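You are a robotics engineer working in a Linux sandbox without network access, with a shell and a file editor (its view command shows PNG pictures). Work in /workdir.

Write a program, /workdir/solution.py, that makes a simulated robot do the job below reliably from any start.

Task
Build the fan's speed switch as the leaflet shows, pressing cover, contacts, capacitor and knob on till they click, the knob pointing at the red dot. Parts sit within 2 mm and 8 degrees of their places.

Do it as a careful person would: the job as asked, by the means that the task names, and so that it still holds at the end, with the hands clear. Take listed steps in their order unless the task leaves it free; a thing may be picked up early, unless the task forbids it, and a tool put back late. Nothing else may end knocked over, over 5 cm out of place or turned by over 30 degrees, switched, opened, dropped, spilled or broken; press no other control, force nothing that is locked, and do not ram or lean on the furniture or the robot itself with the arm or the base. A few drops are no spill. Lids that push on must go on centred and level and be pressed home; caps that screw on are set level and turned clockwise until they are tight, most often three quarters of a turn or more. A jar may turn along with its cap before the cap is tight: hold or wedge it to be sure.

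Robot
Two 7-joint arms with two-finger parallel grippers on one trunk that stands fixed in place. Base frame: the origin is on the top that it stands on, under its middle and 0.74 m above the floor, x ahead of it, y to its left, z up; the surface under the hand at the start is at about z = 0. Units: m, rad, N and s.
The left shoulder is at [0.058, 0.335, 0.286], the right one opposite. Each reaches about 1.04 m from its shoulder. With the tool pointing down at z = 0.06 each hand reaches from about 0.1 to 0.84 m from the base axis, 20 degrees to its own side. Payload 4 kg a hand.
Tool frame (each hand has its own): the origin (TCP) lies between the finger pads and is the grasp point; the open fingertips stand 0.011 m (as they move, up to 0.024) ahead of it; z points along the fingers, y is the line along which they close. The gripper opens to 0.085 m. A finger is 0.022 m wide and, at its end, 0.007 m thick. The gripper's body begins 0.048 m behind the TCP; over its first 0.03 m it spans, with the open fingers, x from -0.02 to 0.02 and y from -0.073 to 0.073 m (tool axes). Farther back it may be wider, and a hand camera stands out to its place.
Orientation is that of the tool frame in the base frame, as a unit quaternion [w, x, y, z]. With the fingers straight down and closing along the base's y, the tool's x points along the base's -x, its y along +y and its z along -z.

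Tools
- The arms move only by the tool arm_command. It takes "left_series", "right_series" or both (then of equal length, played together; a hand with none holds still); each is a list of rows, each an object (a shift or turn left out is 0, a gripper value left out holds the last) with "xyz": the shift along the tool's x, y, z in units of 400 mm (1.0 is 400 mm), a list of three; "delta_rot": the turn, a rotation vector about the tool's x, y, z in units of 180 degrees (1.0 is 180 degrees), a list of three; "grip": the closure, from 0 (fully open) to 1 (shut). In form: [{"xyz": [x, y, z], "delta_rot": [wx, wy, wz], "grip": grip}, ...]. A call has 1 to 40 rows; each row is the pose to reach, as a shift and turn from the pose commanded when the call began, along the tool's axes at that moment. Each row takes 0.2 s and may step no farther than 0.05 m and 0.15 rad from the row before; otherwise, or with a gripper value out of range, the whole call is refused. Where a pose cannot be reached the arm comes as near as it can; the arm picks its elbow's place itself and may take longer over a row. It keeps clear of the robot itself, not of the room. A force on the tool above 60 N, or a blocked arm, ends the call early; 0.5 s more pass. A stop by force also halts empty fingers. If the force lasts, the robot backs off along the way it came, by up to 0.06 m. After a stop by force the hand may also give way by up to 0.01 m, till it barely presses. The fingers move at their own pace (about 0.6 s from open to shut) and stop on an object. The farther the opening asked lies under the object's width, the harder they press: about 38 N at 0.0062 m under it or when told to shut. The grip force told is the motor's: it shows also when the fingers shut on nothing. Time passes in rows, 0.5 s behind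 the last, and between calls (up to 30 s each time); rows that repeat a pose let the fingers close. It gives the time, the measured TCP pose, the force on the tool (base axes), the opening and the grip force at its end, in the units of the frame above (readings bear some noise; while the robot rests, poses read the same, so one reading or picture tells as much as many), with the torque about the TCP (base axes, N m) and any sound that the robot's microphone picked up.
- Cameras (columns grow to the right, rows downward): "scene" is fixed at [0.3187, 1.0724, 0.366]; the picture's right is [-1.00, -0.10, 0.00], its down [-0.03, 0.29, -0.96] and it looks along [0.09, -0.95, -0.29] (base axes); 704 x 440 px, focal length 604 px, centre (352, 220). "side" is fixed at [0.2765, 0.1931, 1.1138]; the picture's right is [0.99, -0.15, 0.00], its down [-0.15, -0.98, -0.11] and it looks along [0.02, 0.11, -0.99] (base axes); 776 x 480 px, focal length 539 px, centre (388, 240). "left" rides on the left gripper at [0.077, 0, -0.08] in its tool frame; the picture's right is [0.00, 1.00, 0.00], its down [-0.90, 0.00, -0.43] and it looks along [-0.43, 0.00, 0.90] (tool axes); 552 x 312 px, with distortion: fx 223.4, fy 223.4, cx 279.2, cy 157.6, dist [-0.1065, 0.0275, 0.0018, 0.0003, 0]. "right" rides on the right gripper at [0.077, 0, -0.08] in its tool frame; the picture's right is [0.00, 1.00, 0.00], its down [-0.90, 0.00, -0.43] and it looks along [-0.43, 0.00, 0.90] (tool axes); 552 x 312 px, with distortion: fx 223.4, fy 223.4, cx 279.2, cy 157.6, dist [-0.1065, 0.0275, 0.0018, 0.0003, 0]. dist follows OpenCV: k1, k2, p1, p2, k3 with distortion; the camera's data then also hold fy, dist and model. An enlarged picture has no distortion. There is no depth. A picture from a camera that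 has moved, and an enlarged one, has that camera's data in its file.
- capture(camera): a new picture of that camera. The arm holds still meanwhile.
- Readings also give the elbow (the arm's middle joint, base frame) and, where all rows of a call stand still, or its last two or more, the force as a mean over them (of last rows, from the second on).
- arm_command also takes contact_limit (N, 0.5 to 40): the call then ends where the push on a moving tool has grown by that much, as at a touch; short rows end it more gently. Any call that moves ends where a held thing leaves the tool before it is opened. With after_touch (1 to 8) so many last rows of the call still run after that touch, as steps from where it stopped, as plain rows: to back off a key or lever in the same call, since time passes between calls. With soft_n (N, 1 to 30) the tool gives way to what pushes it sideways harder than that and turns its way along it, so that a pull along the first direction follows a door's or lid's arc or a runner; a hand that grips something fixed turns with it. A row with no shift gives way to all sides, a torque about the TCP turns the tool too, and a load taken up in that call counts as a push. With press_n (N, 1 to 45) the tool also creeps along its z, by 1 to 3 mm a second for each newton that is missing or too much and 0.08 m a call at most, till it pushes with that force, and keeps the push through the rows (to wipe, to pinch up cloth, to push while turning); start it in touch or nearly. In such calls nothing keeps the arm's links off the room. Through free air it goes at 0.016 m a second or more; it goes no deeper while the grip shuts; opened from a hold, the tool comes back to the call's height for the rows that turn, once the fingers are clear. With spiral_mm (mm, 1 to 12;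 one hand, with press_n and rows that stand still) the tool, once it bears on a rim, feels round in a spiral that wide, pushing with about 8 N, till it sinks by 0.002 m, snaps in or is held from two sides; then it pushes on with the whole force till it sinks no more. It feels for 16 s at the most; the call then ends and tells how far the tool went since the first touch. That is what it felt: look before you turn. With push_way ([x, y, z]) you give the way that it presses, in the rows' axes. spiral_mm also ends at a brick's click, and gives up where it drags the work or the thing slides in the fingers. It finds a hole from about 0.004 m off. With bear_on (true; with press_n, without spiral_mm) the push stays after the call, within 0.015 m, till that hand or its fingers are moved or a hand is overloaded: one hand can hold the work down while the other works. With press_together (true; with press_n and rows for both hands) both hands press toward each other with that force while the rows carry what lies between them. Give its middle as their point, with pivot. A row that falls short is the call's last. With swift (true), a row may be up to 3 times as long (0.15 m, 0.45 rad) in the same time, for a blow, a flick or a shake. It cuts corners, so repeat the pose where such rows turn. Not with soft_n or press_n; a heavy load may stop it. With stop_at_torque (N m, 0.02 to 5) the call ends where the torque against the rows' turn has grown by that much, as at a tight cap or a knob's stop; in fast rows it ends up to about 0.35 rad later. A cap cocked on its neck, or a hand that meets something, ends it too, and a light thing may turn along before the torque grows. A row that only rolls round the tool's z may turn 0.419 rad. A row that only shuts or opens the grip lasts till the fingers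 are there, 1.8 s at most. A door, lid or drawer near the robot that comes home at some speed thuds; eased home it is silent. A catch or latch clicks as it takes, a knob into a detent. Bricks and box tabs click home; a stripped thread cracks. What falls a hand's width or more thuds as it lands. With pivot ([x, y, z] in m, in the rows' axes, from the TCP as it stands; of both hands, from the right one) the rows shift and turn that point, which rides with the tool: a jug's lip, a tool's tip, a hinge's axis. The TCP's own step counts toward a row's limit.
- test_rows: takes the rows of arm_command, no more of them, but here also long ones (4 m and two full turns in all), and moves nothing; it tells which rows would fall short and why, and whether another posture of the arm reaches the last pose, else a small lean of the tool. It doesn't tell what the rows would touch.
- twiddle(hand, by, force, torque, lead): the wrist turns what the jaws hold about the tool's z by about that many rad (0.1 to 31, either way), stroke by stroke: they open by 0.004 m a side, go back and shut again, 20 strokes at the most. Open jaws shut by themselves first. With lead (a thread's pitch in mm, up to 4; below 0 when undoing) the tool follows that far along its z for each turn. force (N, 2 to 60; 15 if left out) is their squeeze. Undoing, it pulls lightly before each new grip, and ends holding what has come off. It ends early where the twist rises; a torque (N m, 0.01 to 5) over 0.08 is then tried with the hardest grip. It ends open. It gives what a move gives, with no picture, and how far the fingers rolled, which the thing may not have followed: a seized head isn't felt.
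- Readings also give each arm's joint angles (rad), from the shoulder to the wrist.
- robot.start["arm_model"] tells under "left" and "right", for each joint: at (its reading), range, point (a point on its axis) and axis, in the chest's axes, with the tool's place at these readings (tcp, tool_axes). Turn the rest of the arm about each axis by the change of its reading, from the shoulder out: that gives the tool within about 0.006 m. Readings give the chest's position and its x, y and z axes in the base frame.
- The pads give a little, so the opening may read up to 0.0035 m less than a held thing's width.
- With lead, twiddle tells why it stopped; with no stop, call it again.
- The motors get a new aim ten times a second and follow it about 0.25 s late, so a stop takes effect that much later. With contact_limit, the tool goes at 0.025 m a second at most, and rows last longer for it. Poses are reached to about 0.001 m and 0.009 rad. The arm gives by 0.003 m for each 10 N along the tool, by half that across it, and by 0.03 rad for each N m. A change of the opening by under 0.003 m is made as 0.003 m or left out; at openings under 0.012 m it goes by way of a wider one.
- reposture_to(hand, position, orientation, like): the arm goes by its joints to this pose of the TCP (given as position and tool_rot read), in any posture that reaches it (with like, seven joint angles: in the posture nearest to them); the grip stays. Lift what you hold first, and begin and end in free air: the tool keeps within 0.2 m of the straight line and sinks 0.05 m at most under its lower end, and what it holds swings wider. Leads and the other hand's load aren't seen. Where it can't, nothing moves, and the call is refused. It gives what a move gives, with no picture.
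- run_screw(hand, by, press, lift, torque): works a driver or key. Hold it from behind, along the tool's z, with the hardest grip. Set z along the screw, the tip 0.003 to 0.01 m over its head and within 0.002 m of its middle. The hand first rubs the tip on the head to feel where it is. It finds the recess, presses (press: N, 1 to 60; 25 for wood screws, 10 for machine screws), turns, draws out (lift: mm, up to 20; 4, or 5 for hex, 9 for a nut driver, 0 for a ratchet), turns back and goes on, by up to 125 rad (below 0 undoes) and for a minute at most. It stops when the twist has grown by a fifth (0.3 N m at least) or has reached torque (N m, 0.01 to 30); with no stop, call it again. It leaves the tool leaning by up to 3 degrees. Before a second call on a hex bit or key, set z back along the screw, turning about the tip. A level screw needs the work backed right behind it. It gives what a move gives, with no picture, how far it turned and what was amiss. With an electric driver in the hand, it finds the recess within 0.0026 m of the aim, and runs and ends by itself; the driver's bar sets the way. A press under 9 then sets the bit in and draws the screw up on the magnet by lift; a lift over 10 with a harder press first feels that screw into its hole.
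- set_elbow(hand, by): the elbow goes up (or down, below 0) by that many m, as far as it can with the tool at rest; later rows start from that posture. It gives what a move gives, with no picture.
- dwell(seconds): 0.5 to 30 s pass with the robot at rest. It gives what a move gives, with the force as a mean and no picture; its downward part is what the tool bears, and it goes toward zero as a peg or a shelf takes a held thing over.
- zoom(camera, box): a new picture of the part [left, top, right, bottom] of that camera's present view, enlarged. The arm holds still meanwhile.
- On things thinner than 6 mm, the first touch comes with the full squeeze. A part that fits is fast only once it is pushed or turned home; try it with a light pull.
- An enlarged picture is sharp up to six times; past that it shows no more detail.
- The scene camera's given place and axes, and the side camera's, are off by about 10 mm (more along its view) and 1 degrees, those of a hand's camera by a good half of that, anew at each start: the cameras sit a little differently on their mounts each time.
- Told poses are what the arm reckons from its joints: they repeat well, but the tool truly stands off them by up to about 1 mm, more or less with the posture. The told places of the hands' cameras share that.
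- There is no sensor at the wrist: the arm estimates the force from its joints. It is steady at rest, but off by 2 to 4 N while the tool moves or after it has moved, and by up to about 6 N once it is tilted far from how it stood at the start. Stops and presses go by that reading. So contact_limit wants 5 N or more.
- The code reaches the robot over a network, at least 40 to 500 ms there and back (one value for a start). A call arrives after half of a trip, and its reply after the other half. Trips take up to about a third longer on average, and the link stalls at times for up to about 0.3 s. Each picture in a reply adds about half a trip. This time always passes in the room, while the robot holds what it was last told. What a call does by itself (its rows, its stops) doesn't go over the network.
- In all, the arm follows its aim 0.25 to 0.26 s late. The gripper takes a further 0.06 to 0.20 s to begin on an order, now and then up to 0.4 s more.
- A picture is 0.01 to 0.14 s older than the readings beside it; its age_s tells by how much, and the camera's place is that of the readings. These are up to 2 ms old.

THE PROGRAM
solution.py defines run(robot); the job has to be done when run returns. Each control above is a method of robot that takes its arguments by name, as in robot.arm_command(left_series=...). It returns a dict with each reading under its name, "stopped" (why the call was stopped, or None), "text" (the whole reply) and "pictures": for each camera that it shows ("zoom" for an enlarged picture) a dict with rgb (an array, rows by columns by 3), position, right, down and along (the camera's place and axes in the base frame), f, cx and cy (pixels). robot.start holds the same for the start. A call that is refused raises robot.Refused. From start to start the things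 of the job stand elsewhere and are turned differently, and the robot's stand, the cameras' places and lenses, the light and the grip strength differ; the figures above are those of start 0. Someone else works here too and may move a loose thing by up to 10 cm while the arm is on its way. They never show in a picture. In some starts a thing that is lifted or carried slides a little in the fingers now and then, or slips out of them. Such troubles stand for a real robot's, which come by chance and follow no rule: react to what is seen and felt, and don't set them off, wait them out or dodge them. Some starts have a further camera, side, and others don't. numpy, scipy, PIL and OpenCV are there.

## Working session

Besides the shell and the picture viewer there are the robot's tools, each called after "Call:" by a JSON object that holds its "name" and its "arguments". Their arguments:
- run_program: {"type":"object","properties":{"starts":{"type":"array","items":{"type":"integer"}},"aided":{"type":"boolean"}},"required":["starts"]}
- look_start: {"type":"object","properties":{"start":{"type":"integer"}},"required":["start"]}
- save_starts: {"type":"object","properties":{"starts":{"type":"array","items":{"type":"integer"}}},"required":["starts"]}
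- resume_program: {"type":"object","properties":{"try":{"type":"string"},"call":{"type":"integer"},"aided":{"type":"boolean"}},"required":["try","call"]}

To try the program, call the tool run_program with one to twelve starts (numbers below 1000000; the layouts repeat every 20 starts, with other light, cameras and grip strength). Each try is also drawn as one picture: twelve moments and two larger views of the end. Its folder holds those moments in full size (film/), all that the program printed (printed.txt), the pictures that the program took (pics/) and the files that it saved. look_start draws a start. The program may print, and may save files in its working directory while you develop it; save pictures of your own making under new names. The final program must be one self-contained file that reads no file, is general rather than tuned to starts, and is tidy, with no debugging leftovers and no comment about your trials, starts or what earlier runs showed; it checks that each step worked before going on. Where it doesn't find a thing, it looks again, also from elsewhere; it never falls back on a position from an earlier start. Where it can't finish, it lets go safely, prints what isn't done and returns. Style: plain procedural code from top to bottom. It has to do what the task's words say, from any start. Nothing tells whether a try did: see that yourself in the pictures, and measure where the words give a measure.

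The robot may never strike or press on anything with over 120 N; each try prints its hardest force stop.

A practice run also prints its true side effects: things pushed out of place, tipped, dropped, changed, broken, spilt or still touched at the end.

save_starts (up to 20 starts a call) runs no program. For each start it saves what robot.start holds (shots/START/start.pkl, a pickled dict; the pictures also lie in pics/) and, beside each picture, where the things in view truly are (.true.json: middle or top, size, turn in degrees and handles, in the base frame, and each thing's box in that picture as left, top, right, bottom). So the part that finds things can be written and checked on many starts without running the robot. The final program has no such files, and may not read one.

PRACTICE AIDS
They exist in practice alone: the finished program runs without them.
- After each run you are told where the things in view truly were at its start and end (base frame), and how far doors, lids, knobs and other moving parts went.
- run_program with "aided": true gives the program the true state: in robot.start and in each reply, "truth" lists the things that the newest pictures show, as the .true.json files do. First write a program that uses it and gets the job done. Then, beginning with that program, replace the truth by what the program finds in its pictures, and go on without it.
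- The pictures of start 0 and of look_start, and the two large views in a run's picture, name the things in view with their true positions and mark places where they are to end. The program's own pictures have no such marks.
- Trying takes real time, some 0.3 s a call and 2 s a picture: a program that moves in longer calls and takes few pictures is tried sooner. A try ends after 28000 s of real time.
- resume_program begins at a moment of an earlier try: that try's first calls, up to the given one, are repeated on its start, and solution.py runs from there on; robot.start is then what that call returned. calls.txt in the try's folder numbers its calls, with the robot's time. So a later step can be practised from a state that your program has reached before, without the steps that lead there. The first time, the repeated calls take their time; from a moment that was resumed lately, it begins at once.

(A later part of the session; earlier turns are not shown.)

```bash
cd /workdir && cat > dev/fall.sh <<'E'
#!/bin/bash
cd /workdir; for f in runs/$1*/trace.txt; do echo $f; grep -E 'DROP|ANY|STAND|STOOD|TROUBLE|FAILED|Error' $f | grep -v 'test drop' | sed -E 's/ +/ /g; s/ switch| block//g' | cut -c1-170; done
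E
chmod +x dev/fall.sh; dev/fall.sh 043
```

```text
runs/043_start502/trace.txt
DROP red key []
DROP white key [('white key', [0.485, 0.339, 0.013], 96)]
 ANY [59, 60, 61] white key q 0.77 tilt 96 at [485.4 339.5 12.5] place [487.1 340.5 3.5] TRUE [-0.4 -0.5 0.5] 96
 STAND white key tilt 96
!!! TROUBLE stand_up the fingers met something on their way down to the fallen white key
 ANY [63, 64, 65] white key q 0.80 tilt 96 at [484.3 339.1 12.4] place [486. 341.5 3.5] TRUE [ 0.7 -0.1 0.6] 96
 STAND white key tilt 96
!!! TROUBLE stand_up the fingers met something on their way down to the fallen white key
 ANY [67, 68, 69] white key q 0.79 tilt 97 at [484.5 339. 12.4] place [485.6 342.1 3.5] TRUE [ 0.5 -0. 0.6] 96
 STAND white key tilt 97
!!! TROUBLE stand_up the fingers met something on their way down to the fallen white key
 ANY [71, 72, 73] white key q 0.81 tilt 96 at [484.4 339.4 12.5] place [485.8 341.9 3.5] TRUE [ 0.6 -0.4 0.5] 96
 STAND white key tilt 96
!!! TROUBLE stand_up the fingers met something on their way down to the fallen white key
 ANY [75, 76, 77] white key q 0.80 tilt 96 at [484.7 339.3 12.6] place [485.9 342. 3.5] TRUE [ 0.3 -0.3 0.4] 96
 STAND white key tilt 96
!!! TROUBLE stand_up the fingers met something on their way down to the fallen white key
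 ANY [79, 80, 81] white key q 0.78 tilt 97 at [484.2 339.4 12.2] place [485.8 341.8 3.5] TRUE [ 0.8 -0.4 0.8] 96
 STAND white key tilt 97
!!! TROUBLE stand_up the fingers met something on their way down to the fallen white key
 ANY [83, 84, 85] white key q 0.80 tilt 96 at [484.5 339.3 12.6] place [485.9 342.1 3.5] TRUE [ 0.5 -0.3 0.4] 96
 STAND white key tilt 96
!!! TROUBLE stand_up the fingers met something on their way down to the fallen white key
!!! TROUBLE do_step the white key could not be found or fitted
FAILED white key
DROP yellow key [('white key', [0.486, 0.341, 0.013], 96)]
DROP blue key [('white key', [0.486, 0.341, 0.013], 96), ('blue key', [0.388, 0.338, 0.009], 96)]
 ANY [99, 100, 101] blue key q 0.71 tilt 96 at [388.4 337.9 8.2] place [389.3 336.9 0. ] TRUE [-0.4 0.1 0.8] 96
 STAND blue key tilt 96
 STOOD ([0.428, 0.335, 0.013], 0)
!!! TROUBLE pick_up the fingers met something on their way down to the blue key
!!! TROUBLE pick_up the fingers met something on their way down to the blue key
!!! TROUBLE pick_up the fingers met something on their way down to the blue key
!!! TROUBLE pick_up the fingers met something on their way down to the blue key
!!! TROUBLE pick_up the fingers met something on their way down to the blue key
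!!! TROUBLE pick_up the fingers met something on their way down to the blue key
!!! TROUBLE do_step the blue key could not be found or fitted
FAILED blue key
DROP contact [('white key', [0.486, 0.341, 0.013], 96), ('contact', [0.153, 0.029, 0.011], 90)]
 ANY [126, 127, 128] contact q 0.58 tilt 93 at [153.9 28.1 11.1] place [157.5 28.6 3.5] TRUE [-0.9 0.9 -0.1] 90
 STAND contact tilt 93
 STOOD ([0.507, 0.312, 0.016], 0)
DROP contact [('white key', [0.486, 0.341, 0.013], 96), ('contact', [0.493, 0.309, 0.01], 90)]
 ANY [141, 142, 143] contact q 0.40 tilt 97 at [493.9 309.9 11.8] place [494.7 309.3 3.5] TRUE [-0.9 -0.9 -1.8] 90
!!! TROUBLE do_step the contact could not be found or fitted
FAILED contact
DROP capacitor [('white key', [0.486, 0.341, 0.013], 96), ('contact', [0.493, 0.309, 0.01], 90), ('capacitor', [0.39, 0.12, 0.034], 90)]
 ANY [172, 173, 174] capacitor q 0.71 tilt 91 at [391.4 119.7 33.1] place [385.3 119.8 24. ] TRUE [-1.4 0.3 0.9] 90
 STAND capacitor tilt 91
 STOOD ([0.215, 0.114, 0.019], 0)
 ANY [176, 177, 178] capacitor q 0.62 tilt 1 at [216.1 113.1 17.2] place [214.2 105.5 3.5] TRUE [-1.1 0.9 1.8] 0
DROP knob [('white key', [0.486, 0.341, 0.013], 96), ('contact', [0.493, 0.309, 0.01], 90)]
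runs/043_start514/trace.txt
DROP spring []
 ANY [23, 24, 25] spring q 0.62 tilt 171 at [229.5 341.6 8.4] place [228.5 340.5 3.5] TRUE [-0.5 -0.6 2.6] 0
DROP spring [('key spring', [0.213, 0.234, 0.006], 90)]
 ANY [36, 37, 38] spring q 0.47 tilt 150 at [213.1 233.1 6.4] place [217.6 234.3 0. ] TRUE [-0.1 0.9 -0.4] 90
 ANY [39, 40, 41] spring q 0.21 tilt 76 at [165.1 220.1 14. ] place [149.1 225. 0. ] TRUE [47.9 13.9 -8. ] 90
 ANY [42, 43, 44] spring q 0.44 tilt 102 at [201.1 90.8 30.6] place [215.8 76. 24. ] TRUE [-59.1 76.2 0.4] 0
!!! TROUBLE sight_part the spring is not where it was
!!! TROUBLE pick_up the fingers met something on their way down to the spring
 ANY [65, 66, 67] spring q 0.18 tilt 167 at [155.3 276.7 15. ] place [151.3 293.5 3.5] TRUE [ 57.7 -42.7 -9. ] 90
!!! TROUBLE sight_part the spring is not where it was
 ANY [71, 72, 73] spring q 0.53 tilt 120 at [189.1 143.8 13.5] place [178.7 143.9 3.5] TRUE [-46.1 -1.8 17.5] 0
 STAND spring tilt 60
!!! TROUBLE stand_up the fingers met something on their way down to the fallen spring
 ANY [75, 76, 77] spring q 0.62 tilt 85 at [213.2 233.9 5.3] place [213.4 238.2 0. ] TRUE [-0.2 0.1 0.7] 90
 STAND spring tilt 85
!!! TROUBLE stand_up the fingers met something on their way down to the fallen spring
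 ANY [79, 80, 81] spring q 0.23 tilt 89 at [ 92.4 289.2 14.8] place [ 74.7 293.8 0. ] TRUE [ 49.6 -122.2 16.2] 0
 ANY [82, 83, 84] spring q 0.54 tilt 100 at [213.4 234.3 5.5] place [213.6 237.8 0. ] TRUE [-0.4 -0.3 0.5] 90
 STAND spring tilt 80
!!! TROUBLE stand_up the fingers met something on their way down to the fallen spring
 ANY [86, 87, 88] spring q 0.25 tilt 135 at [155. 274. 12.4] place [150.6 288.4 3.5] TRUE [ 58. -40. -6.4] 90
!!! TROUBLE sight_part the spring is not where it was
 ANY [92, 93, 94] spring q 0.59 tilt 88 at [213.4 233.8 5.2] place [217.5 234.7 0. ] TRUE [-0.4 0.2 0.8] 90
 STAND spring tilt 88
!!! TROUBLE stand_up the fingers met something on their way down to the fallen spring
!!! TROUBLE do_step the spring could not be found or fitted
FAILED spring
DROP red key [('key spring', [0.213, 0.234, 0.006], 90), ('red key', [0.301, 0.336, 0.013], 96)]
 ANY [98, 99, 100] red key q 0.65 tilt 95 at [302.6 336.4 11.9] place [303.3 335.9 3.5] TRUE [-1.6 -0.4 1.1] 96
 STAND red key tilt 95
 STOOD ([0.223, 0.394, 0.017], 96)
 ANY [102, 103, 104] red key q 0.85 tilt 96 at [223.6 393.9 16.8] place [223.1 391.9 3.5] TRUE [-0.6 0.1 0.2] 96
 STAND red key tilt 96
!!! TROUBLE stand_up the fingers met something on their way down to the fallen red key
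 ANY [106, 107, 108] red key q 0.74 tilt 96 at [224. 393.8 17. ] place [224.7 393.8 3.5] TRUE [-1. 0.2 0. ] 96
 STAND red key tilt 96
 STOOD ([0.191, 0.433, 0.017], 0)
!!! TROUBLE sight_held the red key is not to be made out in the fingers
!!! TROUBLE sight_held the red key is not to be made out in the fingers
!!! TROUBLE sight_held the red key is not to be made out in the fingers
!!! TROUBLE sight_held the red key is not to be made out in the fingers
!!! TROUBLE do_step the red key could not be found or fitted
FAILED red key
DROP white key [('key spring', [0.213, 0.234, 0.006], 90)]
DROP yellow key [('key spring', [0.177, 0.231, 0.006], 90), ('yellow key', [0.199, 0.245, 0.013], 99)]
 ANY [142, 143, 144] yellow key q 0.48 tilt 99 at [199.8 245.6 15. ] place [199.7 246.1 3.5] TRUE [-0.8 -0.6 -2. ] 99
!!! TROUBLE do_step the yellow key could not be found or fitted
FAILED yellow key
DROP blue key [('key spring', [0.177, 0.231, 0.006], 90), ('yellow key', [0.199, 0.245, 0.013], 99), ('blue key', [0.158, 0.118, 0.049], 91)]
!!! TROUBLE ask arm_command was refused: row 2 steps farther than a row can; nothing moved
!!! TROUBLE do_step the blue key could not be found or fitted
FAILED blue key
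!!! TROUBLE set_in the cover does not go in
!!! TROUBLE set_in the cover does not go in
!!! TROUBLE set_in the cover does not go in
!!! TROUBLE set_in the cover does not go in
!!! TROUBLE set_in the cover does not go in
!!! TROUBLE set_in the cover does not go in
!!! TROUBLE set_in the cover does not go in
!!! TROUBLE set_in the cover does not go in
!!! TROUBLE do_step the cover could not be found or fitted
FAILED cover
DROP contact [('key spring', [0.177, 0.231, 0.006], 90), ('yellow key', [0.199, 0.245, 0.013], 99), ('blue key', [0.161, 0.122, 0.04], 83), ('latch bar', [0.173, 0.129, 0
 ANY [231, 232, 233] contact q 0.23 tilt 135 at [ 51.9 -24.3 19.6] place [60.7 -6.9 0. ] TRUE [109.1 -44.7 -3.6] 0
!!! TROUBLE sight_part the contact is not where it was
!!! TROUBLE sight_part the contact is not where it was
 ANY [258, 259, 260] contact q 0.22 tilt 142 at [ 264.1 -242.2 14.1] place [ 245.8 -239. 3.5] TRUE [-75.1 146.2 -4.1] 90
 ANY [261, 262, 263] contact q 0.75 tilt 94 at [189. -96.7 9.8] place [ 191.4 -100.5 3.5] TRUE [-0. 0.7 0.2] 90
 STAND contact tilt 94
!!! TROUBLE stand_up the fingers met something on their way down to the fallen contact
 ANY [265, 266, 267] contact q 0.19 tilt 137 at [ 142.3 -234.3 21.7] place [ 157.5 -233.1 3.5] TRUE [ 46.7 138.3 -11.7] 90
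 ANY [268, 269, 270] contact q 0.76 tilt 93 at [188.7 -96.8 10.4] place [187.2 -94.6 3.5] TRUE [ 0.3 0.8 -0.4] 90
 STAND contact tilt 93
!!! TROUBLE stand_up the fingers met something on their way down to the fallen contact
 ANY [272, 273, 274] contact q 0.20 tilt 133 at [ 145. -234.7 21.2] place [ 162.1 -233. 3.5] TRUE [ 44. 138.7 -11.2] 90
 ANY [275, 276, 277] contact q 0.75 tilt 92 at [188.7 -96.8 10.4] place [187.8 -94.6 3.5] TRUE [ 0.3 0.8 -0.4] 90
 STAND contact tilt 92
!!! TROUBLE stand_up the fingers met something on their way down to the fallen contact
 ANY [279, 280, 281] contact q 0.20 tilt 150 at [ 154.1 -234.4 23.2] place [ 170.5 -233.1 3.5] TRUE [ 34.9 138.4 -13.2] 90
 ANY [282, 283, 284] contact q 0.76 tilt 93 at [188.6 -96.9 10.1] place [187.5 -94.2 3.5] TRUE [ 0.4 0.9 -0.1] 90
 STAND contact tilt 93
!!! TROUBLE stand_up the fingers met something on their way down to the fallen contact
 ANY [286, 287, 288] contact q 0.19 tilt 139 at [ 142.7 -232.8 19.9] place [ 159.5 -233.4 3.5] TRUE [ 46.3 136.8 -9.9] 90
 ANY [289, 290, 291] contact q 0.73 tilt 93 at [188.5 -97. 10.2] place [187.5 -95.2 3.5] TRUE [ 0.5 1. -0.2] 90
 STAND contact tilt 93
!!! TROUBLE stand_up the fingers met something on their way down to the fallen contact
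 ANY [293, 294, 295] contact q 0.18 tilt 146 at [ 183.1 -235.3 24.8] place [ 172.5 -233.3 3.5] TRUE [ 5.9 139.3 -14.8] 90
 ANY [296, 297, 298] contact q 0.75 tilt 93 at [188.7 -96.9 10.2] place [187.6 -94.3 3.5] TRUE [ 0.3 0.9 -0.2] 90
 STAND contact tilt 93
!!! TROUBLE stand_up the fingers met something on their way down to the fallen contact
!!! TROUBLE do_step the contact could not be found or fitted
FAILED contact
DROP capacitor [('key spring', [0.177, 0.231, 0.006], 90), ('yellow key', [0.199, 0.245, 0.013], 99), ('blue key', [0.161, 0.122, 0.04], 83), ('latch bar', [0.173, 0.129,
DROP knob [('key spring', [0.177, 0.231, 0.006], 90), ('yellow key', [0.199, 0.245, 0.013], 99), ('blue key', [0.161, 0.122, 0.04], 83), ('latch bar', [0.173, 0.129, 0.03
runs/043_start518/trace.txt
DROP spring []
DROP red key [('red key', [0.287, -0.136, 0.033], 96)]
 ANY [49, 50, 51] red key q 0.84 tilt 97 at [ 286.5 -135.8 31.9] place [ 285.2 -136. 24. ] TRUE [ 0.5 -0.2 1.1] 96
 STAND red key tilt 97
 STOOD ([0.22, -0.086, 0.017], 0)
DROP white key []
DROP yellow key [('yellow key', [0.345, -0.043, 0.009], 96)]
!!! TROUBLE do_step the yellow key could not be found or fitted
FAILED yellow key
DROP blue key [('yellow key', [0.345, -0.043, 0.009], 96), ('blue key', [0.358, -0.217, 0.046], 69)]
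!!! TROUBLE do_step the blue key could not be found or fitted
FAILED blue key
!!! TROUBLE set_in the cover does not go in
!!! TROUBLE set_in the cover does not go in
!!! TROUBLE set_in the cover does not go in
!!! TROUBLE set_in the cover does not go in
!!! TROUBLE set_in the cover does not go in
!!! TROUBLE set_in the cover does not go in
!!! TROUBLE set_in the cover does not go in
!!! TROUBLE set_in the cover does not go in
!!! TROUBLE do_step the cover could not be found or fitted
FAILED cover
DROP contact [('red key', [0.508, -0.293, 0.017], 96), ('yellow key', [0.345, -0.043, 0.009], 96), ('blue key', [0.354, -0.224, 0.041], 84), ('contact', [0.501, -0.444, 0
 ANY [162, 163, 164] contact q 0.57 tilt 90 at [ 500.3 -445. 9.2] place [ 512.5 -445.6 3.5] TRUE [0.7 1. 0.8] 90
 STAND contact tilt 90
!!! TROUBLE choose no arm can reach to stand the contact up
 ANY [166, 167, 168] contact q 0.57 tilt 89 at [ 500.3 -444.9 9.6] place [ 501.5 -444.7 3.5] TRUE [0.7 0.9 0.4] 90
 STAND contact tilt 89
!!! TROUBLE choose no arm can reach to stand the contact up
 ANY [170, 171, 172] contact q 0.72 tilt 89 at [ 500.3 -444.4 9.2] place [ 501.2 -445. 3.5] TRUE [0.7 0.4 0.8] 90
 STAND contact tilt 89
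!!! TROUBLE choose no arm can reach to stand the contact up
 ANY [174, 175, 176] contact q 0.59 tilt 89 at [ 500.4 -445. 9.9] place [ 502.5 -445.3 3.5] TRUE [0.6 1. 0.1] 90
 STAND contact tilt 89
!!! TROUBLE choose no arm can reach to stand the contact up
 ANY [178, 179, 180] contact q 0.69 tilt 91 at [ 500. -444.5 8.6] place [ 500.9 -445.1 3.5] TRUE [1. 0.5 1.4] 90
 STAND contact tilt 91
!!! TROUBLE choose no arm can reach to stand the contact up
 ANY [182, 183, 184] contact q 0.57 tilt 89 at [ 500.2 -444.9 9.4] place [ 502.1 -445.2 3.5] TRUE [0.8 0.9 0.6] 90
 STAND contact tilt 89
!!! TROUBLE choose no arm can reach to stand the contact up
 ANY [186, 187, 188] contact q 0.69 tilt 92 at [ 500.2 -444.5 9. ] place [ 501.1 -445.2 3.5] TRUE [0.8 0.5 1. ] 90
 STAND contact tilt 92
!!! TROUBLE choose no arm can reach to stand the contact up
!!! TROUBLE do_step the contact could not be found or fitted
FAILED contact
DROP contact [('red key', [0.508, -0.293, 0.017], 96), ('yellow key', [0.345, -0.043, 0.009], 96), ('blue key', [0.354, -0.224, 0.041], 84), ('contact', [0.466, -0.348, 0
 ANY [193, 194, 195] contact q 0.70 tilt 92 at [ 466.3 -348.6 10.3] place [ 465.5 -349.1 3.5] TRUE [-0.3 0.6 0.7] 90
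 ANY [196, 197, 198] contact q 0.31 tilt 142 at [ 501.8 -288.8 19.3] place [ 518.4 -294. 3.5] TRUE [-35.8 -59.2 -8.3] 90
 ANY [199, 200, 201] contact q 0.64 tilt 90 at [ 500.9 -444.1 9. ] place [ 507.2 -437.4 3.5] TRUE [0.1 0.1 1. ] 90
 STAND contact tilt 92
 STOOD ([0.445, -0.36, 0.016], 0)
 ANY [203, 204, 205] contact q 0.49 tilt 90 at [ 500.1 -444.5 10. ] place [ 503.2 -443.7 3.5] TRUE [ 0.9 0.5 -0. ] 90
DROP contact [('red key', [0.508, -0.292, 0.017], 96), ('yellow key', [0.345, -0.043, 0.009], 96), ('blue key', [0.354, -0.224, 0.04], 84), ('contact', [0.372, -0.308, 0.
 ANY [217, 218, 219] contact q 0.58 tilt 96 at [ 372.4 -309.3 5.3] place [ 375.1 -308.1 0. ] TRUE [-0.4 1.3 0.7] 90
 ANY [220, 221, 222] contact q 0.35 tilt 169 at [ 501.9 -288.5 14.6] place [ 511.7 -285.5 3.5] TRUE [-129.9 -19.5 -8.6] 90
 STAND contact tilt 96
 STOOD ([0.445, -0.36, 0.016], 0)
 ANY [224, 225, 226] contact q 0.68 tilt 91 at [ 500.3 -444.1 9.5] place [ 503.3 -443.9 3.5] TRUE [0.7 0.1 0.5] 90
 STAND contact tilt 91
!!! TROUBLE choose no arm can reach to stand the contact up
 ANY [228, 229, 230] contact q 0.73 tilt 91 at [ 500.5 -444.5 9.2] place [ 502.8 -444. 3.5] TRUE [0.5 0.5 0.8] 90
 STAND contact tilt 91
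!!! TROUBLE choose no arm can reach to stand the contact up
 ANY [232, 233, 234] contact q 0.49 tilt 91 at [ 500.2 -445.1 9.8] place [ 502.1 -444.6 3.5] TRUE [0.8 1.1 0.2] 90
DROP capacitor [('red key', [0.509, -0.294, 0.017], 96), ('yellow key', [0.345, -0.043, 0.009], 96), ('blue key', [0.354, -0.224, 0.04], 84), ('contact', [0.501, -0.444, 
!!! TROUBLE pick_up the fingers met something on their way down to the capacitor
 ANY [245, 246, 247] capacitor q 0.33 tilt 30 at [586.8 -95. 25.1] place [ 568.1 -116.3 0. ] TRUE [-142.8 -141. 13.9] 0
 ANY [248, 249, 250] capacitor q 0.60 tilt 179 at [ 444.6 -235.8 36.1] place [ 426.9 -232. 24. ] TRUE [-0.6 -0.2 2.9] 0
!!! TROUBLE pick_up the fingers met something on their way down to the capacitor
 ANY [253, 254, 255] capacitor q 0.28 tilt 41 at [ 417.5 -138.8 27.6] place [ 439.5 -143.2 0. ] TRUE [ 26.5 -97.2 11.4] 0
 ANY [256, 257, 258] capacitor q 0.30 tilt 22 at [ 585.9 -109.3 20. ] place [ 565.2 -108.2 0. ] TRUE [-141.9 -126.7 19. ] 0
 ANY [259, 260, 261] capacitor q 0.65 tilt 180 at [ 444.1 -236. 36.2] place [ 432. -243.5 24. ] TRUE [-0.1 -0. 2.8] 0
!!! TROUBLE pick_up the fingers met something on their way down to the capacitor
 ANY [264, 265, 266] capacitor q 0.29 tilt 39 at [ 589.3 -106.3 29.8] place [ 567.1 -116.7 0. ] TRUE [-145.3 -129.7 9.2] 0
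 ANY [267, 268, 269] capacitor q 0.71 tilt 1 at [ 444.4 -235.8 37.5] place [ 426.7 -232.8 24. ] TRUE [-0.4 -0.2 1.5] 0
DROP knob [('red key', [0.509, -0.294, 0.017], 96), ('yellow key', [0.345, -0.043, 0.009], 96), ('blue key', [0.354, -0.224, 0.04], 84), ('contact', [0.501, -0.444, 0.01]
!!! TROUBLE do_step the knob could not be found or fitted
FAILED knob
```

```bash
cd /workdir && grep -B7 -A2 'row 2 steps' runs/043_start514/trace.txt | cut -c1-260 | head -14; echo; grep -B16 -m1 'not to be made out' runs/043_start514/trace.txt | cut -c1-260; cat dev/show.py
```

```text
  mosaic#173 [ 54.2 348.9   0. ]
  parts [('red key', [189.8, 433.9, 3.5], 2, 0.74)] 3.9s
  odd truth [('key spring', [0.177, 0.231, 0.006], [-0.003, 0.015], 8.0, 90), ('yellow switch key', [0.199, 0.245, 0.013], [-0.005, 0.032], -101.0, 99), ('blue switch key', [0.158, 0.118, 0.049], [0.031, 0.066], 178.0, 91)]
  unreachable right go_over [([-2, -120, 170], 1, [0.0, 0.0])]  row 1, 2, 3, 4, 5, 6, 7, 8, 9, 10, 11, 12, 13, 14, 15, 16, 17, 18 (row 1: the arm would meet the
  unreachable right go_over [([-32, -150, 170], -29, [0.0, 0.0])]  row 1, 2, 3, 4, 5, 6, 7, 8, 9, 10, 11, 12, 13, 14, 15, 16, 17 (row 1: the arm would meet the oth
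    send r go_over 12 gap 0.0850  to [116.9 145.5 170.2] err [-0.3 -0.4 -0.2] F [-2.4, -2.7, 2.0] op 0.0853 el [ 0.087 -0.119  0.649] 0.00 q7 -0.522  t 1817.7
    send r go_over 12 gap 0.0850  to [ 174.4 -116.6  170.1] err [-0.6 -0.7 -0.4] F [-1.5, -0.2, 1.6] op 0.0853 el [ 0.079 -0.314  0.706] 0.01 q7 0.632  t 1820.8
  REFUSED arm_command row 2 steps farther than a row can; nothing moved
!!! TROUBLE ask arm_command was refused: row 2 steps farther than a row can; nothing moved
    send r park 13   to [ 308.7 -435.1  200. ] err [-1.7 -0.4 -0.2] F [-0.2, -0.1, 0.4] op 0.0853 el [ 0.084 -0.334  0.706] 0.01 q7 0.684  t 1824.2
   reposture_to  [-0.244, 0.054, 0.171, 2.194, -0.012, 0.894, 0.653] [0.082, -0.341, 0.706] None 1826.7

  odd truth [('key spring', [0.213, 0.234, 0.006], [-0.002, 0.014], -172.0, 90)]
    send l park 7   to [ 92.5 598.  200. ] err [-0.  -0.7  0.2] F [-1.1, -0.1, 1.1] op 0.0848 el [0.078 0.352 0.706] 0.02 q7 -0.679  t 1125.0
   reposture_to  [-1.33, 0.054, 0.133, 2.192, -0.009, 0.895, -0.752] [0.06, 0.354, 0.706] None 1128.2
  choose pick_up right cost 15.7 gap 37 lean [0.24 0.  ] rolls [-1.38  0.18] 6.7s
    send r pick_up 10 gap 0.0370  to [ 268.3 -141.1  166.2] err [-0.7  0.7 -0.4] F [-0.4, -1.4, -0.3] op 0.0369 el [ 0.113 -0.316  0.703] 0.02 q7 0.798  t 1131.1
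    send r pick_up 10 gap 0.0370  to [227.4 161.1 131. ] err [ 1.2  0.5 -0.1] F [-0.8, -0.9, -0.8] op 0.0369 el [ 0.173 -0.125  0.635] 0.03 q7 -0.412  t 1133.8
    send r pick_up 10 gap 0.0370  to [191.4 427.7 100. ] err [0.9 0.1 0. ] F [-1.4, 0.2, 0.2] op 0.0369 el [0.132 0.05  0.451] 0.00 q7 -1.33  t 1136.7
  locate#110 sight_part red key q 0.80 d [ 0.5 -0.2  0.  -0.1  0.1  3.6] 0.1s
    send r pick_up 16  {'contact_limit': 10} to [190.9 427.9  39.9] err [ 1.   0.  -0.7] F [-2.4, 0.0, 1.1] op 0.0369 el [0.133 0.059 0.429] 0.00 q7 -1.319  t 1140.9
  locate#111 sight_part red key q 0.82 d [ 0.3  0.1 -0.2 -0.1 -0.   0.5] 0.1s
    send r pick_up 2 gap 0.0000  to [190.9 427.9  39.9] err [1.3 0.4 0.9] F [-1.0, 0.9, 1.2] op 0.0264 el [0.133 0.059 0.43 ] 0.00 q7 -1.319  t 1142.7
    send r hover 10   to [250.  330.2 111. ] err [ 0.4 -1.  -0.5] F [-2.9, -1.0, 0.0] op 0.0264 el [0.169 0.    0.523] 0.01 q7 -0.771  t 1145.4
    send r hover 10   to [143.2 168.4 111. ] err [0.5 0.5 0.1] F [-0.7, -1.1, 0.2] op 0.0264 el [ 0.15  -0.081  0.613] 0.05 q7 0.019  t 1148.1
  locate#112 sight_foot FITTINGS q 0.76 d [-0.5 -0.5  0.   0.1  0.2 -0.2] 0.1s
    send r hover 8  {'contact_limit': 10} to [142.7 169.   87.8] err [-0.2 -0.1 -0.2] F [-0.4, 0.2, 2.3] op 0.0264 el [ 0.152 -0.069  0.603] 0.05 q7 0.007  t 1150.7
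  locate#113 hold_in q 0.28
!!! TROUBLE sight_held the red key is not to be made out in the fingers
exec(open('/workdir/dev/lib.py').read())
# show.py cols scale run:idx,idx ... [raw]
cols=int(sys.argv[1]); k=float(sys.argv[2]); raw='raw' in sys.argv; ims=[]
for a in sys.argv[3:]:
    if a=='raw': continue
    run,idx=a.split(':'); L=load(run)
    idx=[i for i,l in enumerate(L) if l['tag']==idx] if idx[0].isalpha() else eval('['+idx+']')
    for i in idx:
        l=L[i]; im=draw(l['view'],l['shape'],l['T'],l['others'],k=k) if l['shape'] is not None and not raw else cv2.resize(l['view']['rgb'][...,::-1],None,fx=k,fy=k,interpolation=cv2.INTER_AREA if k<1 else cv2.INTER_CUBIC)
        ims.append(label(im,f"{run}:{i} {l['tag']} {l['q']:.2f}"))
tile(ims,cols)
```

```bash
cd /workdir && grep -B5 -m1 'way down to the fallen white' runs/043_start502/trace.txt | cut -c1-230; echo;  grep -B12 -m1 'STOOD' runs/043_start502/trace.txt | cut -c1-230; echo; grep -B4 -m1 'way down to the fallen contact' runs/043_start514/trace.txt | cut -c1-230; echo; grep -A5 'DROP yellow' runs/043_start518/trace.txt | cut -c1-330;  echo; grep -A5 'DROP knob' runs/043_start518/trace.txt | cut -c1-430
```

```text
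    send l stand_up 6 gap 0.0370  to [473.1 340.8 103.1] err [-0.4  0.4  0. ] F [-0.4, 0.5, 1.1] op 0.0372 el [0.203 0.098 0.607] 0.17 q7 -1.649  t 362.4
   set_elbow 0.09999999999999998 [0.552, 0.518, 0.253, 2.435, -1.089, -0.463, -0.367] [0.2419, 0.225, 0.6509] None 366.4
    send l stand_up 6 gap 0.0370  to [466.9 327.4 100. ] err [-0.1  0.3  0. ] F [-0.2, 1.4, 0.9] op 0.0372 el [0.379 0.261 0.551] 0.13 q7 -0.047  t 369.4
   set_elbow 0.09999999999999998 [0.232, 0.897, -0.555, 2.527, -1.213, -1.443, -0.049] [0.379, 0.2609, 0.5511] None 370.6
    send l stand_up 18  {'contact_limit': 8} to [466.9 327.4  25. ] err [-0.  -0.4 34.8] F [-0.7, 0.5, 0.6] op 0.0372 el [0.412 0.24  0.498] 0.14 q7 -0.155 ["stopped in row 12 (left hand): the force on the tool changed by as much 
!!! TROUBLE stand_up the fingers met something on their way down to the fallen white key

   set_elbow 0.09999999999999998 [-0.857, 0.438, -0.745, 2.386, -2.841, -0.237, 0.545] [0.1689, 0.467, 0.669] None 980.4
    send l stand_up 17  {'contact_limit': 8} to [380.7 343.9  29.9] err [0.7 0.2 0. ] F [1.0, 0.7, 1.4] op 0.0376 el [0.263 0.459 0.631] 0.07 q7 0.407  t 984.7
    send l stand_up 2 gap 0.0000  to [380.7 343.9  29.9] err [0.5 0.1 0.1] F [1.0, 0.8, 1.6] op 0.0248 el [0.263 0.459 0.631] 0.07 q7 0.407  t 986.2
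    send l put_back 11   to [412.3 356.7 105.9] err [ 0.5 -0.1  0.1] F [0.8, -0.2, 0.5] op 0.0248 el [0.151 0.536 0.642] 0.15 q7 0.777  t 989.4
   set_elbow 0.09999999999999998 [-1.089, 0.552, -0.892, 2.403, -2.625, -0.087, 1.082] [0.1529, 0.525, 0.6471] None 991.4
    send l put_back 11   to [450.9 378.9 105.9] err [-0.1 -0.1 -0.1] F [0.7, 1.2, 1.3] op 0.0248 el [0.172 0.566 0.616] 0.11 q7 2.023  t 994.8
   set_elbow 0.09999999999999998 [-0.923, 0.616, -0.326, 2.461, -1.916, 0.583, 1.887] [0.2008, 0.526, 0.6299] None 996.6
    send l put_back 11   to [461.6 374.1 105.9] err [3.2 2.  1.5] F [-0.1, 1.4, -0.4] op 0.0248 el [0.45  0.383 0.435] 0.25 q7 3.067  t 1000.5
   set_elbow 0.10000000000000003 [-0.112, 1.194, 1.061, 2.531, -1.777, 2.053, 3.065] [0.4499, 0.3829, 0.4359] None 1001.8
    send l put_back 19  {'contact_limit': 8} to [461.6 374.1  31.2] err [ 4.   2.  76.2] F [-0.6, 1.2, -0.4] op 0.0248 el [0.45  0.382 0.436] 0.25 q7 3.063  t 1002.9
    send l let_go 2 gap 0.0328  to [461.6 374.1  31.2] err [ 3.9  1.9 76.2] F [-0.5, 0.7, -0.1] op 0.0328 el [0.45  0.381 0.436] 0.25 q7 3.07  t 1004.7
    send l lift_clear 8   to [461.6 374.1 100. ] err [ 7.5  5.  76. ] F [1.9, 1.6, 0.6] op 0.0328 el [0.36  0.38  0.577] 0.19 q7 2.913  t 1007.3
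  STOOD ([0.428, 0.335, 0.013], 0)

  choose stand_up left cost 34.9 gap 22 lean [0.22 0.21] rolls [0.42 1.99] 24.4s
    send l stand_up 9 gap 0.0220  to [192.6 -87.2 104.5] err [-0.5 -0.1  0.4] F [-1.5, -0.8, 2.6] op 0.0216 el [0.166 0.101 0.623] 0.02 q7 -1.316  t 2639.9
    send l stand_up 8 gap 0.0220  to [ 194.  -101.9  100. ] err [ 0.4 -0.1 -0.1] F [-1.3, -0.7, 1.2] op 0.0216 el [0.228 0.083 0.582] 0.06 q7 -0.557  t 2642.2
    send l stand_up 17  {'contact_limit': 8} to [ 194.  -101.9   32.9] err [-0.3  0.1 26.3] F [0.3, -1.0, 4.3] op 0.0216 el [0.235 0.066 0.563] 0.07 q7 -0.56 ["stopped in row 12 (left hand): the force on the tool changed by as muc
!!! TROUBLE stand_up the fingers met something on their way down to the fallen contact

DROP yellow key [('yellow switch key', [0.345, -0.043, 0.009], 96)]
!!! TROUBLE hover test drop
    send r go_over 3 gap 0.0850  to [ 339.5 -250.9  170. ] err [0.2 0.5 0. ] F [-0.9, 0.1, -0.3] op 0.0851 el [ 0.116 -0.275  0.699] 0.04 q7 -1.049  t 381.4
  mosaic#72 [ 339.5 -220.9  109.7]
  parts [] 0.2s
  odd truth [('yellow switch key', [0.345, -0.043, 0.009], [-0.002, 0.02], 38.0, 96)]

DROP knob [('red switch key', [0.509, -0.294, 0.017], 96), ('yellow switch key', [0.345, -0.043, 0.009], 96), ('blue switch key', [0.354, -0.224, 0.04], 84), ('contact block', [0.501, -0.444, 0.01], 90), ('timer knob', [0.479, -0.401, 0.02], 90)]
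!!! TROUBLE hover test drop
    send r go_over 4 gap 0.0850  to [ 488.8 -229.   170. ] err [ 0.3 -1.   0.1] F [-0.3, 2.3, -1.7] op 0.0851 el [ 0.228 -0.212  0.653] 0.08 q7 -0.326  t 2271.2
   set_elbow 0.09999999999999998 [0.55, 0.48, 0.475, 1.751, -0.267, 0.976, -0.403] [0.2311, -0.232, 0.6579] None 2272.4
  mosaic#280 [ 458.8 -229.   103.2]
  parts [] 1.5s
```

```bash
cd /workdir; ls; ls src dev; wc -l src/*.py dev/solution_041.py; ls -d */ | head -50
```

```text
dev
pics
runs
shots
solution.py
src
start0
dev:
__pycache__
b.sh
b1.sh
boot.py
bx.sh
cal0.npy
cal1.npy
debug.py
drop_parts.pkl
drops.py
e1.py
e2.py
e3.py
e4.py
e5.py
exp.py
exp_head.py
f_any.py
fall.sh
fit_finger.py
fit_foot.py
fit_foot2.py
fit_key.py
fit_parts.py
footfit.pkl
geo.py
kin_test.py
lib.py
logm.py
m.png
m2.png
mont.py
o0.txt
o1.txt
outs.py
ov.py
probe.py
res.sh
res421.sh
scenes0.png
scenes1.png
show.py
solution_041.py
src_041
src_before_029
src_before_037
stage1.py
stage2.py
sub.py
t_bal.py
t_d1.py
t_d2.py
t_d3.py
t_d4.py
t_d5.py
t_d6.py
t_disc.py
t_disc2.py
t_find.py
t_gain.py
t_geo.py
t_h459.py
t_held.py
t_held2.py
t_knob.py
t_knob2.py
t_knob3.py
t_mount.py
t_out.py
t_reach.py
t_rough.py
t_rough2.py
t_side.py
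t_sits.py
t_swing.py
tint.py
tr.sh
truths.py
x_drop.py
x_drop2.py
x_knob.py
x_lib0.py
xl.py

src:
p10_base.py
p20_mesh.py
p30_parts.py
p40_fit.py
p45_search.py
p47_colour.py
p50_arm.py
p55_cameras.py
p60_room.py
p70_foot.py
p75_find.py
p80_loose.py
p85_pick.py
p87_fallen.py
p90_fit.py
p95_run.py
    82 src/p10_base.py
    72 src/p20_mesh.py
    92 src/p30_parts.py
   142 src/p40_fit.py
    66 src/p45_search.py
   112 src/p47_colour.py
   303 src/p50_arm.py
    76 src/p55_cameras.py
   106 src/p60_room.py
   168 src/p70_foot.py
    91 src/p75_find.py
    70 src/p80_loose.py
   119 src/p85_pick.py
   163 src/p87_fallen.py
   180 src/p90_fit.py
    93 src/p95_run.py
  1745 dev/solution_041.py
  3680 total
dev/
pics/
runs/
shots/
src/
start0/
```

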